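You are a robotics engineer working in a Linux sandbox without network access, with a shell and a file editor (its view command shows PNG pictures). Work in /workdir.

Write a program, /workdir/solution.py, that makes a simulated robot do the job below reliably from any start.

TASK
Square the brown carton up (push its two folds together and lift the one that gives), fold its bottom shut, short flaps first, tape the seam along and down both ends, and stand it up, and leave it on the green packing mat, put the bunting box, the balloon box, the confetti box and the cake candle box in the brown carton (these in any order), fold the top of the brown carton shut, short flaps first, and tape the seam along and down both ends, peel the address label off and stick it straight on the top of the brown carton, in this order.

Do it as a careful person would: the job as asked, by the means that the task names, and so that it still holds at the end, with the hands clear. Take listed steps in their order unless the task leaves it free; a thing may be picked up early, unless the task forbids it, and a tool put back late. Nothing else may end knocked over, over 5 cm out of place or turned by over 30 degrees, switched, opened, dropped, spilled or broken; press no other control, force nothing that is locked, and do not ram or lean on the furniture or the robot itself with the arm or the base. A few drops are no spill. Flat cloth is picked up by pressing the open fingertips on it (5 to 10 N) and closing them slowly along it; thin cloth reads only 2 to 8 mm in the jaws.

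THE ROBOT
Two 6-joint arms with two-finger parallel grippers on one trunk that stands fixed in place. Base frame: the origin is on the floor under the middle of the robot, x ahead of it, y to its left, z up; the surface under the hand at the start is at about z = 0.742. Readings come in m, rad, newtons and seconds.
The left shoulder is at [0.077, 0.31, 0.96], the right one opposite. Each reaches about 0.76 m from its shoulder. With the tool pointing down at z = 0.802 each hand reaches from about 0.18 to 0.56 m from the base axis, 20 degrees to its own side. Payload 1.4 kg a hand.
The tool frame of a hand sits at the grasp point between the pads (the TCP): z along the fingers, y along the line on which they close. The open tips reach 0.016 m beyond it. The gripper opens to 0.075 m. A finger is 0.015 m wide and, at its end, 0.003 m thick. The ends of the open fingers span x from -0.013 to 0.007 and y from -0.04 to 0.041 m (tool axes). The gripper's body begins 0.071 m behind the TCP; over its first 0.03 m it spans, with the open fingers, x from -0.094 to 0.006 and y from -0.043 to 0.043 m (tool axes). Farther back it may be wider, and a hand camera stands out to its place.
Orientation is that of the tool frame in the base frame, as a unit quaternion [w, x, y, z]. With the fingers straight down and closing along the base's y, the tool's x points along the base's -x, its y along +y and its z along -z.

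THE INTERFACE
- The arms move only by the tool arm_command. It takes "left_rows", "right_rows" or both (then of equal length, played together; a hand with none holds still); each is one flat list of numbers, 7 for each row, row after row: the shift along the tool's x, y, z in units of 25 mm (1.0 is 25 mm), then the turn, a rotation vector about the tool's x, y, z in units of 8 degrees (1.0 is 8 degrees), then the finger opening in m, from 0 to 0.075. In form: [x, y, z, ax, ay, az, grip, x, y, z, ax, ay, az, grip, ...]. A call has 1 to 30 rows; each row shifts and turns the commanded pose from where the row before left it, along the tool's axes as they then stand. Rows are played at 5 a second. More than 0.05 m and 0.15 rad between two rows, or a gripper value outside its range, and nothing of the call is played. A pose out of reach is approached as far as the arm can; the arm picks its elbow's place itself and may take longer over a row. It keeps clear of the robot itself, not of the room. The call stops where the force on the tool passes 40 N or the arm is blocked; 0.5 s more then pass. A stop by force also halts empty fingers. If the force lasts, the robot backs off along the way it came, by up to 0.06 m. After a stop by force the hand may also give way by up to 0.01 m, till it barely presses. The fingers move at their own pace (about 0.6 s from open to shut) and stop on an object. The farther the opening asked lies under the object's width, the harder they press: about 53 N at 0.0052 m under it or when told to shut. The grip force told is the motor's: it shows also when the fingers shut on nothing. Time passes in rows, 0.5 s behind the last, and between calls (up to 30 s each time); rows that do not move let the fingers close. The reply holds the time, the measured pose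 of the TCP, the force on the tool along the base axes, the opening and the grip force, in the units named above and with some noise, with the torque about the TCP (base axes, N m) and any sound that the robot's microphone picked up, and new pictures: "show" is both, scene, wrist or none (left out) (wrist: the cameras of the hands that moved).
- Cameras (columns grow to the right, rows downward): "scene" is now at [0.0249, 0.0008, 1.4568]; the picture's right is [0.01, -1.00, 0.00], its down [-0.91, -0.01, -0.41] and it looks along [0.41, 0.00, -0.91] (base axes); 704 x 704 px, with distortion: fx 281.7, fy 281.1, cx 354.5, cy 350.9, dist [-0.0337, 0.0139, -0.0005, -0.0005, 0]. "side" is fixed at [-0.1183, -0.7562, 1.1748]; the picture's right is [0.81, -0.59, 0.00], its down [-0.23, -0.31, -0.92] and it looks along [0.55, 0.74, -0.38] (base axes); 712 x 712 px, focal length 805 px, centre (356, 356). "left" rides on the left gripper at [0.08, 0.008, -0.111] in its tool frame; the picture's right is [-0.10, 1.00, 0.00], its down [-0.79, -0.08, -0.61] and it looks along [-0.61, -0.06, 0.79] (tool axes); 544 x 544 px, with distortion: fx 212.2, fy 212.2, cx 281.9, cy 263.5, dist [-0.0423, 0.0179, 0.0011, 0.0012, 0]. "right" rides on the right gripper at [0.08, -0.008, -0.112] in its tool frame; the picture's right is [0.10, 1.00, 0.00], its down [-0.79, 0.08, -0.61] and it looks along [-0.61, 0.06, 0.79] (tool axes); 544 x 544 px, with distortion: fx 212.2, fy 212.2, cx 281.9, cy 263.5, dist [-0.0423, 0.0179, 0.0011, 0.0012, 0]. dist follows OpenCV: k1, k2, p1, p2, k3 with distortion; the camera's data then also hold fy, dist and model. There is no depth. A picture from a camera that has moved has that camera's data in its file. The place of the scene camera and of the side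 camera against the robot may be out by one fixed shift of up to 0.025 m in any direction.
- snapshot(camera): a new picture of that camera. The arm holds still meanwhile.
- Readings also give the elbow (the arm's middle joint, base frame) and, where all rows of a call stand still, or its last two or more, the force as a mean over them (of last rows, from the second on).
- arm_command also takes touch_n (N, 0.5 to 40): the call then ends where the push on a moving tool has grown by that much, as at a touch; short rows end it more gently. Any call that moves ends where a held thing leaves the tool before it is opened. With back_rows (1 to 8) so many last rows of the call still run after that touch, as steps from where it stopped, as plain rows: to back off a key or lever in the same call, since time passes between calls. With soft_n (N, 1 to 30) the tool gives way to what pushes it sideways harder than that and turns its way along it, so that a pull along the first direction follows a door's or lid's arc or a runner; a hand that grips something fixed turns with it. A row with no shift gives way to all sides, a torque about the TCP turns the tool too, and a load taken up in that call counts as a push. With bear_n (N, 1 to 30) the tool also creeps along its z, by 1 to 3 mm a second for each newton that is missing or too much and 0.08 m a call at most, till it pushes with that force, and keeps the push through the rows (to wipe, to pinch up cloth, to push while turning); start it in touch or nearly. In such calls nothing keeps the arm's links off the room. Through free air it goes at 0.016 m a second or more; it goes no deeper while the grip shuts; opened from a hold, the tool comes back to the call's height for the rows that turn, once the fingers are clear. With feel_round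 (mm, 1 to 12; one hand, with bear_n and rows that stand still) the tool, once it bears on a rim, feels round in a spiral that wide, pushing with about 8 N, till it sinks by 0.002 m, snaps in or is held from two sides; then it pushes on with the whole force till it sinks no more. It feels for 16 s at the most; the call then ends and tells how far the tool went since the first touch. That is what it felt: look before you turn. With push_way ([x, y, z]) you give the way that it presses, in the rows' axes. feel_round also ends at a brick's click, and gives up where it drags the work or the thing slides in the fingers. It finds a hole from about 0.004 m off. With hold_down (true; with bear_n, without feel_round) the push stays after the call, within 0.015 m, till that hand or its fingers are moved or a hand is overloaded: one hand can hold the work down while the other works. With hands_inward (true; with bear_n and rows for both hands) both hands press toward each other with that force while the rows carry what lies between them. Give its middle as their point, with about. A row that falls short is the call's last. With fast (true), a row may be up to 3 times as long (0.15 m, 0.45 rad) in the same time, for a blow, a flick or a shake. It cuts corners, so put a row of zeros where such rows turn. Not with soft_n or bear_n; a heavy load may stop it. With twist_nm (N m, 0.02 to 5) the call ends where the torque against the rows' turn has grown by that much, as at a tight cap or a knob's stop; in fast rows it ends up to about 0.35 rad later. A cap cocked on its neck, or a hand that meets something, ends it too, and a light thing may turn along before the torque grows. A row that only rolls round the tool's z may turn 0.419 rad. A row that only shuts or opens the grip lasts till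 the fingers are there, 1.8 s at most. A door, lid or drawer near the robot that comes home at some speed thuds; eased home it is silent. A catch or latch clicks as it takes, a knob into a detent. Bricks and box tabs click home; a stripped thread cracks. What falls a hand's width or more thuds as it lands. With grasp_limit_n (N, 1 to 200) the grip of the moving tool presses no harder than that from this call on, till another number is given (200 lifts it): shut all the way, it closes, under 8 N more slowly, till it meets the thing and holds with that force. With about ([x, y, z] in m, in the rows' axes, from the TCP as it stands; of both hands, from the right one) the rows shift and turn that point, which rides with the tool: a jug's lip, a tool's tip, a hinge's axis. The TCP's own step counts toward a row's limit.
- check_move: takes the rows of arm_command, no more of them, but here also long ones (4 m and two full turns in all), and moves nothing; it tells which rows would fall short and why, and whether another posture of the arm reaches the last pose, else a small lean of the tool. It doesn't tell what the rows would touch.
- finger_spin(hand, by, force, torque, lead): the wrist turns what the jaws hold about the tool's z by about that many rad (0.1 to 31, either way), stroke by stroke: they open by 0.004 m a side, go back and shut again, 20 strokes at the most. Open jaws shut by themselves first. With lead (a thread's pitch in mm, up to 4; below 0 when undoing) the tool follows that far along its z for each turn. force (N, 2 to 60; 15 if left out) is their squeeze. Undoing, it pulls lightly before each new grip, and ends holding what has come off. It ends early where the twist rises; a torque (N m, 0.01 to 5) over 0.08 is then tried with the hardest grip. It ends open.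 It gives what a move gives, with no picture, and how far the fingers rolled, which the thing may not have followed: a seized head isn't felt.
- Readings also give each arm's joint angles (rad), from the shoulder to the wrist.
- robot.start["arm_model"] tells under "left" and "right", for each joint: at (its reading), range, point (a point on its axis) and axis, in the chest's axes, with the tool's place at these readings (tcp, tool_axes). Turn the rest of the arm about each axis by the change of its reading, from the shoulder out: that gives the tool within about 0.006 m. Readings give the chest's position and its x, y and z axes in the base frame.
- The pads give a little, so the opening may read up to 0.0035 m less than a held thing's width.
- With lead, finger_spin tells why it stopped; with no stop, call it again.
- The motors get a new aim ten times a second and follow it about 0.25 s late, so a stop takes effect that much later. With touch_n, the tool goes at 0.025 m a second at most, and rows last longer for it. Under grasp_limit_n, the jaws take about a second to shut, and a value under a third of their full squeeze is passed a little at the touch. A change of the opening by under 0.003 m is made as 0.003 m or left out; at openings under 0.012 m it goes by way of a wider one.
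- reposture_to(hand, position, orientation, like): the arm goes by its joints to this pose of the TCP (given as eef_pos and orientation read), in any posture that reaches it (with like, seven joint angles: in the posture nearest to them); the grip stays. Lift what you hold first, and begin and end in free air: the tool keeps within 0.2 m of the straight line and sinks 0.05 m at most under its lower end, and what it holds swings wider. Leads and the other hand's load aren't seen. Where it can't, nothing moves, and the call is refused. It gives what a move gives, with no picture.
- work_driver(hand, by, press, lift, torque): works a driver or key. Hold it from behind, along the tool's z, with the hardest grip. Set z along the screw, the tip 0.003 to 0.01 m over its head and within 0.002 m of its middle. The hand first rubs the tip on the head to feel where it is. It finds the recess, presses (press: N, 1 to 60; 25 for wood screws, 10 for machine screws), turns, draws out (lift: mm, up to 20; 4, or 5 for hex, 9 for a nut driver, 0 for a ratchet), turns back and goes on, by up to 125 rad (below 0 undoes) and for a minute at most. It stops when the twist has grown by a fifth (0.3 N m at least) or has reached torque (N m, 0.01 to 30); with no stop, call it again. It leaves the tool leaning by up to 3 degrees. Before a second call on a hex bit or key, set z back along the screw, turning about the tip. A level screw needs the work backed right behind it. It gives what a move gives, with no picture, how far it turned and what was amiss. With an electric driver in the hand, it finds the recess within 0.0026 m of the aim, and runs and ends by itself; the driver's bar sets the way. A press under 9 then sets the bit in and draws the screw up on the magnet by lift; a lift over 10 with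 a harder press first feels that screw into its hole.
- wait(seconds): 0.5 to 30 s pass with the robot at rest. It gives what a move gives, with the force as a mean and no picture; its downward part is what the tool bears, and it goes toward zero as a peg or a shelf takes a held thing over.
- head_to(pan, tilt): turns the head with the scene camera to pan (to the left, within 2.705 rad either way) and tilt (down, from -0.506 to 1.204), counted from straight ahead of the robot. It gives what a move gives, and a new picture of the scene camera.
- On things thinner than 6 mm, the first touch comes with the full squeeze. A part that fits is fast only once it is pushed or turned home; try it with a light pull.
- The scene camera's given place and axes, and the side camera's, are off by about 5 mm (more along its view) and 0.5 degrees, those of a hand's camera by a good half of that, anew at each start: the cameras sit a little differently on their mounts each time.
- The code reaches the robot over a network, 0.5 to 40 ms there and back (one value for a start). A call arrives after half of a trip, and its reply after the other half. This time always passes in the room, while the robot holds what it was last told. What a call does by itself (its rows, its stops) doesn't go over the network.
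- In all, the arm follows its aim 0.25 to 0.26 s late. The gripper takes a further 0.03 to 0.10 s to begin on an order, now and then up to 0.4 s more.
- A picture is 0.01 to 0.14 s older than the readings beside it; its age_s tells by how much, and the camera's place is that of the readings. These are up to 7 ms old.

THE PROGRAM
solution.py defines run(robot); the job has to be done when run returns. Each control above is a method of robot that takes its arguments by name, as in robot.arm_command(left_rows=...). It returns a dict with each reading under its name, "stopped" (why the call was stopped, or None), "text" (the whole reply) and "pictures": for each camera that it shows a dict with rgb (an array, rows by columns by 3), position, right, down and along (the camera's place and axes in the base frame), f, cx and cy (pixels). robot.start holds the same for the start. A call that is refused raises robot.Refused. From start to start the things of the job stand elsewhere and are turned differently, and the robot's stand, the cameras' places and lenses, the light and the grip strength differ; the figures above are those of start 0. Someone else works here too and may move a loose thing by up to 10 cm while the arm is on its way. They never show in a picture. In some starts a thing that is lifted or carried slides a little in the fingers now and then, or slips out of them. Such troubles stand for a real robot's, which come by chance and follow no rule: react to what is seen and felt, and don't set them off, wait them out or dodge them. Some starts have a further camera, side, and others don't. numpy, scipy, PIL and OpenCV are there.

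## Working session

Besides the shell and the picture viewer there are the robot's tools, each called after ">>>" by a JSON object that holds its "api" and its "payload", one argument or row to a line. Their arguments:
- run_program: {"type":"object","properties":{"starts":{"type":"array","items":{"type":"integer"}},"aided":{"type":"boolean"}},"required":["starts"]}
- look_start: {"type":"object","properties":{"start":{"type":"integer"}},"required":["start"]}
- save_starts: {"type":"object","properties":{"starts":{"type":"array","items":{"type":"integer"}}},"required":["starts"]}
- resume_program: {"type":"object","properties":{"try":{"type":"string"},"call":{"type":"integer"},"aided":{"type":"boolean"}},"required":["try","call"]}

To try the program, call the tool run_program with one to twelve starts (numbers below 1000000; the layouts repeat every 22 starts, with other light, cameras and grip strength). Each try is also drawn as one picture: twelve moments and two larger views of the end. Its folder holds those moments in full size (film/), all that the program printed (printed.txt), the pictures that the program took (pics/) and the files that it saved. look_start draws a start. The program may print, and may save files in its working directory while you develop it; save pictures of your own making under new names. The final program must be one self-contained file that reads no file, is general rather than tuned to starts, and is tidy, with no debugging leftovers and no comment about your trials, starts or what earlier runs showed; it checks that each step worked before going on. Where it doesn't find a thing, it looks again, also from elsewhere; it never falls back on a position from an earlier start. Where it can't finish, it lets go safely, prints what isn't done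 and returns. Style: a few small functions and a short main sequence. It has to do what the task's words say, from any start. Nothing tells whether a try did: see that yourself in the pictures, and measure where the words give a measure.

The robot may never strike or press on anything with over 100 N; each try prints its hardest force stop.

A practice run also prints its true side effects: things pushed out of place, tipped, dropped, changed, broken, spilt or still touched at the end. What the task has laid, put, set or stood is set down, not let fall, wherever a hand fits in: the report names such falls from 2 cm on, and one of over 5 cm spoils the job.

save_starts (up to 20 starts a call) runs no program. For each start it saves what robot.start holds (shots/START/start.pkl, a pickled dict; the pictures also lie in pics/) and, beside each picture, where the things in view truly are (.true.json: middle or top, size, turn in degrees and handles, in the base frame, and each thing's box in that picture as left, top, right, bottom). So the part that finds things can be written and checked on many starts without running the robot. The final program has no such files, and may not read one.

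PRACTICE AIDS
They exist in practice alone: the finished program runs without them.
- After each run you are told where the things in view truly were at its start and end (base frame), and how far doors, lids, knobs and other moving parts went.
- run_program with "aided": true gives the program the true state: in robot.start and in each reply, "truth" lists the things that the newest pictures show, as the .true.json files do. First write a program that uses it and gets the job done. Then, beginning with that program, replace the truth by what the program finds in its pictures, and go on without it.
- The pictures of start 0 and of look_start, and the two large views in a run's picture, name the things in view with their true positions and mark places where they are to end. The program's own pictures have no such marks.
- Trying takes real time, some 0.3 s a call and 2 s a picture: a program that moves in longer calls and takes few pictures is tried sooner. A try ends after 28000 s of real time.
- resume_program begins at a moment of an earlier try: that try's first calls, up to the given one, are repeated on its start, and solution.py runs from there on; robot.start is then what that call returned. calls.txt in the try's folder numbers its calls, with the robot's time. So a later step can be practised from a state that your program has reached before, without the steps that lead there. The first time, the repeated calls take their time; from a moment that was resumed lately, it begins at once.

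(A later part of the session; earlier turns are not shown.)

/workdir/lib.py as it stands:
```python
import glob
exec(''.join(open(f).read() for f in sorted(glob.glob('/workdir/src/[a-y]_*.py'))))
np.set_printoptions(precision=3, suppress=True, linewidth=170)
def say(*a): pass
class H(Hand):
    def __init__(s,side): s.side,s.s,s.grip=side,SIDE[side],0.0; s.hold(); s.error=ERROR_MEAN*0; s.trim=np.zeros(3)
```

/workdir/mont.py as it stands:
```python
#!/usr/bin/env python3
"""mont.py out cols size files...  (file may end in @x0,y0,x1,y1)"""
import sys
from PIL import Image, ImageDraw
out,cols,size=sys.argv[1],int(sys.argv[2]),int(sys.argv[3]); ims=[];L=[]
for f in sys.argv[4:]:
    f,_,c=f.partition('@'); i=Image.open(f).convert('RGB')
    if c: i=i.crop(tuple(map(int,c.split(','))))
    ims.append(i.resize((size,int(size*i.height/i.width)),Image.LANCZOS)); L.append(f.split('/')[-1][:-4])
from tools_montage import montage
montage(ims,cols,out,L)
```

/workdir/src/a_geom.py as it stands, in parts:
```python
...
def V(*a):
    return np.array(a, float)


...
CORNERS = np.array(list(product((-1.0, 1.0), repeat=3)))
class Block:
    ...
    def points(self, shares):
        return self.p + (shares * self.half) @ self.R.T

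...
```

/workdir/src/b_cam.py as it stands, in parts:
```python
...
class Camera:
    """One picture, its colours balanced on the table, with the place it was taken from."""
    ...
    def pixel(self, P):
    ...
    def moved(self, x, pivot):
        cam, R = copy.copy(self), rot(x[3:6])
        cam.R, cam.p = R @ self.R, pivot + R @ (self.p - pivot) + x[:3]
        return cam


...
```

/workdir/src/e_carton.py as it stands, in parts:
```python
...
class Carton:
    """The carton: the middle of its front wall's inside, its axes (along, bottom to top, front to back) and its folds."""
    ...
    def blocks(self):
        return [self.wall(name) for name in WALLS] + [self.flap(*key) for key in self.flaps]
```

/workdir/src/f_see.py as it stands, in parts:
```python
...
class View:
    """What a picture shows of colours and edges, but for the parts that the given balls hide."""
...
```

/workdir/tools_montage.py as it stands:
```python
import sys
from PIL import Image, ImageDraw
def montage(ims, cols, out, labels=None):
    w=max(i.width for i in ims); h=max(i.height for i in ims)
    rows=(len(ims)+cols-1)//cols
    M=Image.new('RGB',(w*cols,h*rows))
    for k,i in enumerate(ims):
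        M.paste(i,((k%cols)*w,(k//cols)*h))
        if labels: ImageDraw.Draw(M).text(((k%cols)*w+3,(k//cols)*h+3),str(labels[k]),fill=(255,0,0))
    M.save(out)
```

>>> {"api": "run_program", "payload": {
  "starts": [7,1],
  "aided": true
}}

```text
start 7: the program ran to its end; ended at 302 s after 157 calls; force stops 0; side effects: post carton front bottom is still touched; picture: runs/070_start7/film.png
truly, at the start (base frame, m): brown carton middle [0.454, 0.11, 0.744], turned -88.0 degrees; green packing mat top [0.435, 0.05, 0.742], turned -90.0 degrees; bunting box middle [0.458, 0.515, 0.755], turned 44.0 degrees; brown carton inside top [0.41, 0.109, 0.82], turned -88.0 degrees; balloon box middle [0.323, -0.36, 0.758], turned -169.0 degrees; confetti box middle [0.325, -0.263, 0.757], turned -109.0 degrees; cake candle box middle [0.379, 0.318, 0.751], turned 25.0 degrees; address label middle [0.562, 0.345, 0.816], turned -98.0 degrees; brown carton back bottom flap middle [0.37, -0.042, 0.753], turned to 0.0 degrees (shut 90.0, open 0.0); brown carton left bottom flap middle [0.369, 0.138, 0.75], turned to 0.0 degrees (shut 90.0, open 0.0); brown carton right bottom flap middle [0.374, -0.072, 0.746], turned to -0.0 degrees (shut 90.0, open 0.0); brown carton front bottom flap middle [0.366, 0.107, 0.744], turned to 0.0 degrees (shut 90.0, open 0.0); brown carton left wall middle [0.454, 0.14, 0.75], turned to 2.0 degrees (shut 90.0, open 0.0); brown carton back wall middle [0.459, -0.04, 0.753], turned to 178.0 degrees (shut 90.0, open 0.0); brown carton left top flap middle [0.539, 0.142, 0.75], turned to 0.0 degrees (shut 90.0, open 0.0); label feeder middle [0.588, 0.341, 0.777], turned -98.0 degrees
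truly, at the end (base frame, m): brown carton middle [0.406, -0.06, 0.869], turned -72.0 degrees; green packing mat top [0.435, 0.05, 0.742], turned -90.0 degrees; bunting box middle [0.458, 0.515, 0.755], turned 44.0 degrees; brown carton inside top [0.478, -0.036, 0.913], turned -72.0 degrees; balloon box middle [0.323, -0.36, 0.758], turned -169.0 degrees; confetti box middle [0.324, -0.472, 0.757], turned -88.0 degrees; cake candle box middle [0.386, 0.346, 0.751], turned 89.0 degrees; address label middle [0.562, 0.345, 0.816], turned -98.0 degrees; brown carton front bottom flap middle [0.405, -0.06, 0.957], turned to -1.3 degrees (shut 90.0, open 0.0); brown carton left bottom flap middle [0.455, 0.029, 0.931], turned to 66.0 degrees (shut 90.0, open 0.0); brown carton left wall middle [0.446, 0.062, 0.869], turned to 87.1 degrees (shut 90.0, open 0.0); brown carton right bottom flap middle [0.503, -0.106, 0.927], turned to 72.3 degrees (shut 90.0, open 0.0); brown carton back bottom flap middle [0.572, -0.012, 0.952], turned to -30.2 degrees (shut 90.0, open 0.0); brown carton left top flap middle [0.446, 0.062, 0.784], turned to 0.0 degrees (shut 90.0, open 0.0); brown carton back wall middle [0.553, -0.018, 0.869], turned to 92.9 degrees (shut 90.0, open 0.0); brown carton front top flap middle [0.406, -0.06, 0.78], turned to 0.9 degrees (shut 90.0, open 0.0)
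truly, parts that move: brown carton back bottom flap turns from 90 (shut) to 0 (open) degrees: 0 at the start, -69.3 to 0 on the way, -30.2 at the end; brown carton left bottom flap turns from 90 (shut) to 0 (open) degrees: 0 at the start, 0 to 129.2 on the way, 66 at the end; brown carton right bottom flap turns from 90 (shut) to 0 (open) degrees: -0 at the start, -1.3 to 131.8 on the way, 72.3 at the end; brown carton front bottom flap turns from 90 (shut) to 0 (open) degrees: 0 at the start, -1.5 to 0 on the way, -1.3 at the end; brown carton left wall turns from 90 (shut) to 0 (open) degrees: 2 at the start, 2 to 135 on the way, 87.1 at the end; brown carton back wall turns from 90 (shut) to 0 (open) degrees: 178 at the start, 45 to 178 on the way, 92.9 at the end; brown carton left top flap turns from 90 (shut) to 0 (open) degrees: 0 at the start, 0 to 0 on the way, 0 at the end; brown carton front top flap turns from 90 (shut) to 0 (open) degrees: 0 at the start, 0 to 1.9 on the way, 0.9 at the end
EXC

start 1: the program ran to its end; ended at 324 s after 166 calls; force stops 0; side effects: post carton front bottom is still touched; picture: runs/070_start1/film.png
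truly, at the start (base frame, m): brown carton middle [0.467, 0.039, 0.744], turned -58.0 degrees; green packing mat top [0.485, 0.0, 0.742], turned -90.0 degrees; bunting box middle [0.349, 0.441, 0.755], turned -11.0 degrees; brown carton inside top [0.429, 0.015, 0.82], turned -58.0 degrees; balloon box middle [0.385, -0.303, 0.758], turned 75.0 degrees; confetti box middle [0.4, -0.411, 0.757], turned 112.0 degrees; cake candle box middle [0.435, 0.296, 0.751], turned -22.0 degrees; address label middle [0.622, 0.313, 0.816], turned -90.0 degrees; brown carton front bottom flap middle [0.392, -0.008, 0.744], turned to 0.0 degrees (shut 90.0, open 0.0); brown carton back bottom flap middle [0.471, -0.136, 0.753], turned to 0.0 degrees (shut 90.0, open 0.0); brown carton left bottom flap middle [0.379, 0.019, 0.75], turned to 0.0 degrees (shut 90.0, open 0.0); brown carton left wall middle [0.451, 0.064, 0.75], turned to 2.0 degrees (shut 90.0, open 0.0); brown carton left top flap middle [0.523, 0.109, 0.75], turned to 0.0 degrees (shut 90.0, open 0.0); brown carton back wall middle [0.546, -0.089, 0.753], turned to 178.0 degrees (shut 90.0, open 0.0); brown carton front top flap middle [0.542, 0.086, 0.744], turned to 0.0 degrees (shut 90.0, open 0.0); brown carton back top flap middle [0.622, -0.042, 0.753], turned to 0.0 degrees (shut 90.0, open 0.0)
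truly, at the end (base frame, m): brown carton middle [0.417, -0.06, 0.869], turned -71.0 degrees; green packing mat top [0.485, 0.0, 0.742], turned -90.0 degrees; bunting box middle [0.349, 0.441, 0.755], turned -11.0 degrees; brown carton inside top [0.49, -0.035, 0.913], turned -71.0 degrees; balloon box middle [0.375, -0.528, 0.758], turned 90.0 degrees; confetti box middle [0.396, -0.425, 0.757], turned 90.0 degrees; cake candle box middle [0.437, 0.298, 0.751], turned -90.0 degrees; address label middle [0.622, 0.313, 0.816], turned -90.0 degrees; brown carton front bottom flap middle [0.416, -0.06, 0.957], turned to -1.2 degrees (shut 90.0, open 0.0); brown carton left bottom flap middle [0.467, 0.029, 0.93], turned to 67.2 degrees (shut 90.0, open 0.0); brown carton left wall middle [0.457, 0.063, 0.869], turned to 87.2 degrees (shut 90.0, open 0.0); brown carton right bottom flap middle [0.515, -0.105, 0.925], turned to 74.8 degrees (shut 90.0, open 0.0); brown carton back bottom flap middle [0.583, -0.012, 0.952], turned to -30.3 degrees (shut 90.0, open 0.0); brown carton left top flap middle [0.457, 0.063, 0.784], turned to 0.0 degrees (shut 90.0, open 0.0); brown carton back wall middle [0.565, -0.018, 0.869], turned to 92.8 degrees (shut 90.0, open 0.0); brown carton front top flap middle [0.417, -0.06, 0.78], turned to 0.8 degrees (shut 90.0, open 0.0)
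truly, parts that move: brown carton front bottom flap turns from 90 (shut) to 0 (open) degrees: 0 at the start, -1.5 to 0.3 on the way, -1.2 at the end; brown carton back bottom flap turns from 90 (shut) to 0 (open) degrees: 0 at the start, -66.7 to 0 on the way, -30.3 at the end; brown carton left bottom flap turns from 90 (shut) to 0 (open) degrees: 0 at the start, 0 to 131.1 on the way, 67.2 at the end; brown carton left wall turns from 90 (shut) to 0 (open) degrees: 2 at the start, 2 to 87.5 on the way, 87.2 at the end; brown carton left top flap turns from 90 (shut) to 0 (open) degrees: 0 at the start, 0 to 0 on the way, 0 at the end; brown carton back wall turns from 90 (shut) to 0 (open) degrees: 178 at the start, 45 to 178 on the way, 92.8 at the end; brown carton front top flap turns from 90 (shut) to 0 (open) degrees: 0 at the start, 0 to 1.5 on the way, 0.8 at the end; brown carton back top flap turns from 90 (shut) to 0 (open) degrees: 0 at the start, 0 to 0.1 on the way, 0.1 at the end
EXC
```

```bash
cd /workdir; cat > lg.sh <<'E'
#!/bin/bash
# lg.sh run start [from-pattern]: the log of a try
d=$(ls -d /workdir/runs/$1*_start$2/); grep -v '^    \(return\|raise\|\^\|~\)\|^  *\^\|^  *~' $d/log.txt | sed -n "/${3:-.}/,\$p" | sed 's/  */ /g' | cut -c1-${4:-230}
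E
chmod +x lg.sh; ./lg.sh 070 7; ./lg.sh 070 1 | grep -v "^\[\|^=="
```

```text
frame off [0.004 0.003 0. ] side True
carton [3.002 0.071] -0.6484755693872728 [array([1., 1.]), array([1., 1.]), array([-1., -0.]), array([-0., -1.])]
== cp 00 call 27
 box grip cake candle box 0.0438 [ 0.2 -0.1 -1.5]
 box grip confetti box 0.0496 [ 0.6 0.1 -0.5]
[53] 0_make_room L [0.204 0.501 0.99 ] [ 1. -0. -0.] R [ 0.201 -0.499 0.989] [-0. 0. -1.] C [0.454, 0.11, 0.744] y-88.0 t0
 guess d [ 3. 0.1 -0.3] yaw -0.0 skew 0.0 flaps [0] | fit d [ 0.5 -0.5 -0.3] yaw -0.8 skew 0.0 flaps [-5]
== cp 01 call 53
[63] 1_raise_flap L [0.443 0.088 0.826] [ 0. -1. -1.] R [0.358 0.023 0.871] [ 0. 2. -0.] C [0.455, 0.11, 0.744] y-88.0 t0 bB=-32 lwall=2
 guess d [-1.1 0.4 0.1] yaw -0.3 skew 0.0 flaps [0] | fit d [-1.1 1.2 0.1] yaw -1.3 skew 0.0 flaps [0]
== cp 02 call 63
 pinch 0.0028
[72] 2_first_fold L [0.346 0.013 0.802] [1. 0. 0.] R [ 0.2 -0.499 0.991] [-0. -0. 0.] C [0.476, 0.127, 0.744] y-90.0 t0 bB=-32 lwall=2
 guess d [ 0.9 -1.9 -0.1] yaw 0.2 skew 0.0 flaps [0] | fit d [-3.4 0.7 -0.1] yaw 0.0 skew 0.0 flaps [-5]
[83] 2_first_fold L [0.328 0.075 0.791] [ 1. 1. -1.] R [ 0.474 -0.164 0.788] [ 0. -0. -1.] C [0.469, 0.139, 0.744] y-85.0 t0 bB=-32 lwall=16 rwall=16
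 guess d [ 0.2 -4.9 17.3] yaw -5.4 skew 14.7 flaps [0] | fit d [1.7 1.1 1.1] yaw -0.2 skew 1.1 flaps [2]
== cp 03 call 83
 pinch 0.0028
[92] 3_second_fold L [ 0.344 -0.074 0.841] [ 0. -1. -0.] R [ 0.199 -0.5 0.991] [1. 1. 0.] C [0.478, 0.02, 0.744] y-90.0 t0 bB=-31 lwall=18 rwall=18
 guess d [-2.2 -0.8 -2. ] yaw -0.3 skew -1.8 flaps [0] | fit d [ 6.1 0.7 -2.3] yaw -0.1 skew -2.0 flaps [3]
 choose right -0.010 [ 0.411 0.494 -0.766] [-0.769 0.639 -0. ] blk2/ball24@0 -0.010
[104] 3_second_fold L [ 0.332 -0.034 0.791] [-0. -1. 0.] R [ 0.461 -0.191 0.873] [ 0. 0. -0.] C [0.486, 0.039, 0.744] y-86.0 t0 bB=-31 rB=-1 rwall=79
 guess d [-8.5 -9.6 1.2] yaw -3.8 skew 7.4 flaps [0] | fit d [ 2.6 -0.6 0.3] yaw -0.2 skew 1.5 flaps [2]
== cp 04 call 104
 gun grip 0.0
[115] 4_ready_gun L [ 0.332 -0.034 0.791] [ 1. -1. -0.] R [ 0.469 -0.359 0.823] [-0. -0. -1.] C [0.486, 0.039, 0.744] y-86.0 t0 bB=-31 lwall=79 rB=-1 rwall=79
 guess d [ 0. -0.1 -0.1] yaw -0.0 skew 0.0 flaps [0] | fit d [ 2.6 -0.3 0.2] yaw -0.3 skew 1.3 flaps [2]
== cp 05 call 115
 choose right -2.029 [ 0.077 0.993 -0.09 ] [-0.854 0.112 0.509] J4@12 -2.029, J5@0 0.013
 pinch 0.0028
[125] 5_bottom_up L [0.541 0.088 0.964] [ 1. -1. 0.] R [ 0.202 -0.499 0.99 ] [ 0. -1. 0.] C [0.4, -0.057, 0.868] y-73.0 t90 bB=-30 lwall=76
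 guess d [-10.3 -1.6 0.2] yaw -2.5 skew 2.4 flaps [0, 0, -1, 0] | fit d [ 0.4 -0.4 0.2] yaw -0.4 skew 2.5 flaps [1, 0, 2, 0]
== cp 06 call 125
 pinch 0.0028
 choose right -0.005 [-0.036 0.818 -0.574] [ 0.025 -0.573 -0.819] blk7/ball8@10 -0.005, J4@0 0.013
[142] 6_fold_right L [0.38 0.025 1.007] [-0. -0. -2.] R [ 0.499 -0.124 0.984] [-0. -0. -2.] C [0.401, -0.055, 0.868] y-72.0 t90 bB=-30 fT=1 lwall=86 rB=68 rwall=86
 guess d [ 1.1 -15.5 0.1] yaw -0.4 skew -9.9 flaps [0, 4, 0, 0] | fit d [-1.8 0.6 0.1] yaw -0.3 skew -0.7 flaps [1, -2, -5, -5]
== cp 07 call 142
[153] 7_fold_left L [0.432 0.071 1.004] [-0. 0. -1.] R [ 0.473 -0.128 0.977] [-3. 0. -0.] C [0.405, -0.061, 0.868] y-71.0 t90 bB=-30 fB=-2 fT=1 lB=66 lwall=87 rB=72 rwall=87
 guess d [-2.8 3.8 -0.1] yaw -0.6 skew -1.3 flaps [1, -5, 0, 6] | fit d [-0. -0.8 -0.1] yaw -0.4 skew 0.1 flaps [1, 0, 0, 0]
== cp 08 call 153
 pinch 0.0028
 choose right -0.993 [ 0.401 0.134 -0.906] [-0.859 -0.288 -0.423] reach@0 -0.993, blk0/ball32@1 0.007, blk10/ball8@1 0.011
Traceback (most recent call last):
 File "solution.py", line 1737, in run
 try: experiment(robot)
 File "solution.py", line 1853, in experiment
 c=see(rig,stage(rig,c))
 File "solution.py", line 1251, in tuck
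 path = choose(right, [press(lean(bearing(s) / DEG - 90, pitch)) for pitch in (80, 72, 65)],
 File "solution.py", line 607, in choose
<run_path>.Failed: there is no room for the right hand

frame off [-0.007 0.001 0. ] side True
carton [2.787 1.108] -0.0770669000072175 [array([1., 1.]), array([ 1., -0.]), array([ 0., -1.]), array([ 0., -1.])]
 box grip confetti box 0.049 [ 0.6 -0.6 -1.7]
 box grip balloon box 0.0495 [-0.1 0.1 -0.9]
 box grip cake candle box 0.0437 [-0.5 -0.5 -0.7]
 guess d [ 2.8 1.1 -0.3] yaw -0.0 skew 0.0 flaps [0] | fit d [-1.5 -1.1 -0.3] yaw -0.1 skew 0.0 flaps [-6]
 guess d [-0.3 0.5 -0. ] yaw -0.2 skew 0.0 flaps [-1] | fit d [ 2.8 2.8 -0. ] yaw 0.1 skew 0.0 flaps [1]
 pinch 0.003
 guess d [ 3.5 -2. 0. ] yaw -0.1 skew 0.0 flaps [0] | fit d [-2.3 -0.8 0. ] yaw 0.5 skew 0.0 flaps [-1]
 guess d [ 0.3 -5.3 -0.1] yaw -1.8 skew -0.1 flaps [0] | fit d [ 3.1 0.3 -0.2] yaw -0.4 skew -0.2 flaps [1]
 pinch 0.003
 guess d [-1. 4.3 0.1] yaw 0.1 skew -0.1 flaps [0] | fit d [-3.2 0.6 0.7] yaw 0.0 skew 0.5 flaps [-1]
 guess d [-11.5 -2.1 1.4] yaw -2.2 skew 7.9 flaps [0] | fit d [-0.8 -0.3 -0. ] yaw 0.0 skew 0.1 flaps [-1]
 gun grip 0.0219
 guess d [-0. -0. 0.] yaw -0.0 skew 0.0 flaps [0] | fit d [-0.9 -0.5 0.1] yaw 0.0 skew 0.2 flaps [0]
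 choose right -2.029 [ 0.112 0.99 -0.089] [-0.85 0.142 0.507] J4@12 -2.029, J5@0 0.010
 pinch 0.0028
 guess d [-9.7 0.2 0.2] yaw -1.5 skew 1.5 flaps [0, 0, -1, 0] | fit d [0.2 0.5 0.2] yaw 0.1 skew 1.1 flaps [3, 0, -2, 0]
 pinch 0.0028
 choose right -0.005 [-0.021 0.819 -0.574] [ 0.015 -0.573 -0.819] blk7/ball8@10 -0.005, J4@0 0.019
 guess d [ -0.6 -16.9 0.1] yaw -0.6 skew -10.5 flaps [0, 7, 0, 0] | fit d [5.8 2.4 0.1] yaw -0.4 skew 1.3 flaps [-4, 23, 6, -2]
 guess d [-2.2 4.6 -0.1] yaw -1.3 skew -0.3 flaps [2, -10, 0, 5] | fit d [ 1. -0.1 -0.1] yaw 0.1 skew -1.0 flaps [1, 1, 0, -1]
 pinch 0.0028
 choose right -0.991 [ 0.401 0.134 -0.906] [-0.86 -0.286 -0.423] reach@0 -0.991, blk0/ball32@1 0.007, blk10/ball8@1 0.011
Traceback (most recent call last):
 File "solution.py", line 1737, in run
 try: experiment(robot)
 File "solution.py", line 1853, in experiment
 c=see(rig,stage(rig,c))
 File "solution.py", line 1251, in tuck
 path = choose(right, [press(lean(bearing(s) / DEG - 90, pitch)) for pitch in (80, 72, 65)],
 File "solution.py", line 607, in choose
<run_path>.Failed: there is no room for the right hand
```

```bash
cd /workdir; d=runs/070_start7; ls $d/pics/*.png | tr '\n' ' ' | sed "s#$d/pics/##g"; grep -n "" $d/calls.txt | sed -n '100,116p' | cut -c1-150; ./mont.py v/m1.png 3 520 $(ls $d/pics/*_scene.png | sed -n '4p;7,10p' | sed 's/$/@180,180,620,620/')
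```

```text
000_left.png 000_right.png 000_scene.png 000_side.png 002_scene.png 004_left.png 006_left.png 009_left.png 011_left.png 014_left.png 016_left.png 020_right.png 023_right.png 025_right.png 027_right.png 030_right.png 032_scene.png 063_scene.png 064_side.png 076_scene.png 077_side.png 087_scene.png 088_side.png 100_scene.png 101_side.png 111_scene.png 112_side.png 125_scene.png 126_side.png 137_scene.png 138_side.png 149_scene.png 150_side.png 168_scene.png 169_side.png 180_scene.png 181_side.png 100:100 186.6 s arm_command
101:101 190.3 s arm_command
102:102 192.2 s arm_command
103:103 192.2 s snapshot
104:104 194.7 s snapshot
105:105 197.9 s arm_command
106:106 198.8 s arm_command
107:107 199.8 s arm_command
108:108 201.1 s arm_command
109:109 202.4 s arm_command
110:110 208.0 s arm_command
111:111 209.1 s arm_command
112:112 210.4 s arm_command
113:113 211.6 s arm_command
114:114 211.6 s snapshot
115:115 213.9 s snapshot
116:116 216.7 s arm_command
```

View /workdir/v/m1.png

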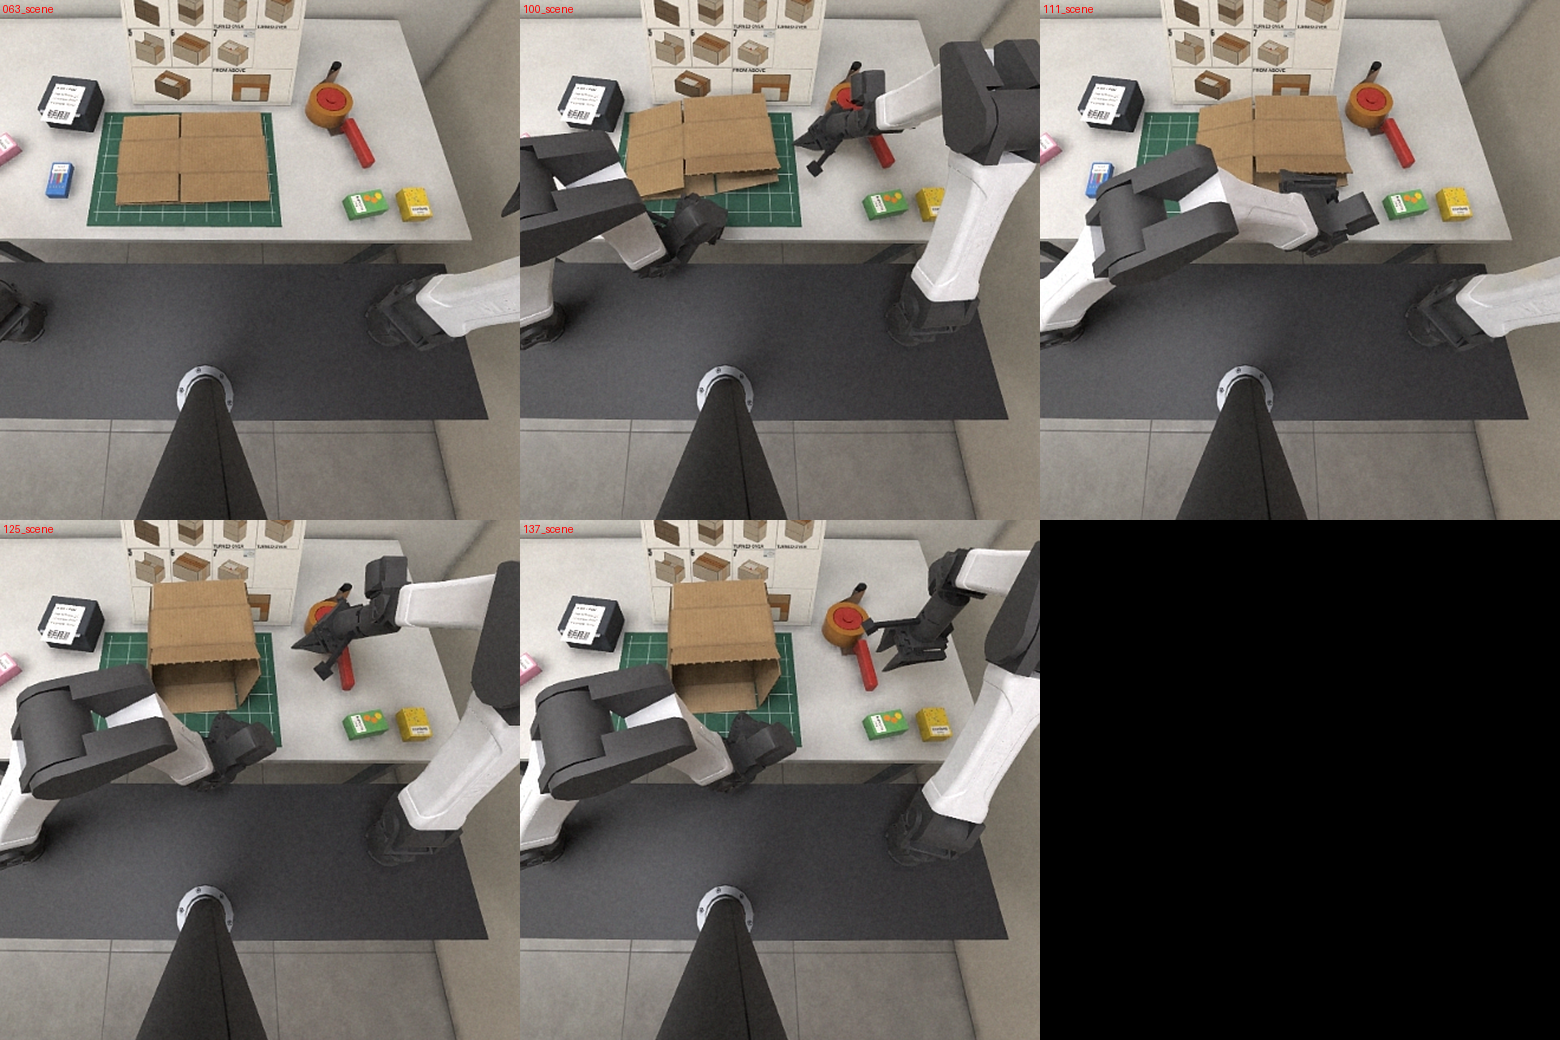

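```bash
cd /workdir; for s in 7 1; do ls -l --time-style=full-iso runs/070_start$s/{cp_00.pkl,cp_04.pkl,cp_08.pkl,log.txt,film.png,calls.txt} runs/070_start$s/pics/{000,032}_scene.png 2>/dev/null| awk '{print $7,$9}'; done; nproc; free -g | head -2
```

```text
00:00:00.000000000 runs/070_start7/calls.txt
14:41:09.798071140 runs/070_start7/cp_00.pkl
14:44:00.665895104 runs/070_start7/cp_04.pkl
14:46:26.025758843 runs/070_start7/cp_08.pkl
00:00:00.000000000 runs/070_start7/film.png
14:46:34.553846409 runs/070_start7/log.txt
00:00:00.000000000 runs/070_start7/pics/000_scene.png
00:00:00.000000000 runs/070_start7/pics/032_scene.png
00:00:00.000000000 runs/070_start1/calls.txt
14:41:13.155464661 runs/070_start1/cp_00.pkl
14:44:26.535756027 runs/070_start1/cp_04.pkl
14:46:42.950935689 runs/070_start1/cp_08.pkl
00:00:00.000000000 runs/070_start1/film.png
14:46:51.545847125 runs/070_start1/log.txt
00:00:00.000000000 runs/070_start1/pics/000_scene.png
2
               total        used        free      shared  buff/cache   available
Mem:               3           0           3           0           0           3
```

```bash
cd /workdir; cat > k20.py <<'E'
from lib import *
import pickle,sys,glob
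def load(path):
    out=[]
    for d in pickle.load(open(path,'rb')):
        shot=dict(d['shot']); shot['rgb']=cv2.imdecode(shot['rgb'],1); cam=Camera(shot); d['cam']=cam.moved(d['err'],cam.p)
        for k in ('guess','true','before'):
            if k in d: c=Carton(V(0,0,0),np.eye(3)); vars(c).update(d[k]); d[k]=c
        d['brown']=np.unpackbits(d['brown'])[:704*704].reshape(704,704)>0; out.append(d)
    return out
def draw(d,cs,S=3,half=110,view=None):
    cam=d['cam']; im=cv2.resize(cam.rgb,None,fx=S,fy=S,interpolation=cv2.INTER_CUBIC)
    if view is not None: im[cv2.resize((~view.bare).astype(np.uint8),None,fx=S,fy=S,interpolation=0)>0]//=2
    for c,col in zip(cs,((0,255,255),(255,0,255))):
        for b in c.blocks():
            k=b.half.argmin(); P=b.points(CORNERS[CORNERS[:,k]>0]*(np.arange(3)!=k))[[0,1,3,2]]
            cv2.polylines(im,[((cam.pixel(P)*S+(S-1)/2)*16).astype(np.int32)],True,col,1,cv2.LINE_AA,4)
    u,w=(cam.pixel(d['true'].middle)*S).astype(int); return im[w-half*S:w+half*S,u-half*S:u+half*S]
if __name__=='__main__':
    D=load('runs/070_start1/sees.pkl'); ims=[draw(d,[d['true']],3,85,View(d['cam'],d['balls'])) for d in D[4:10]]
    cv2.imwrite('v/m1.png',np.vstack([np.hstack(ims[:3]),np.hstack(ims[3:])])[...,::-1])
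E
python3 k20.py
```

```text
(no output)
```

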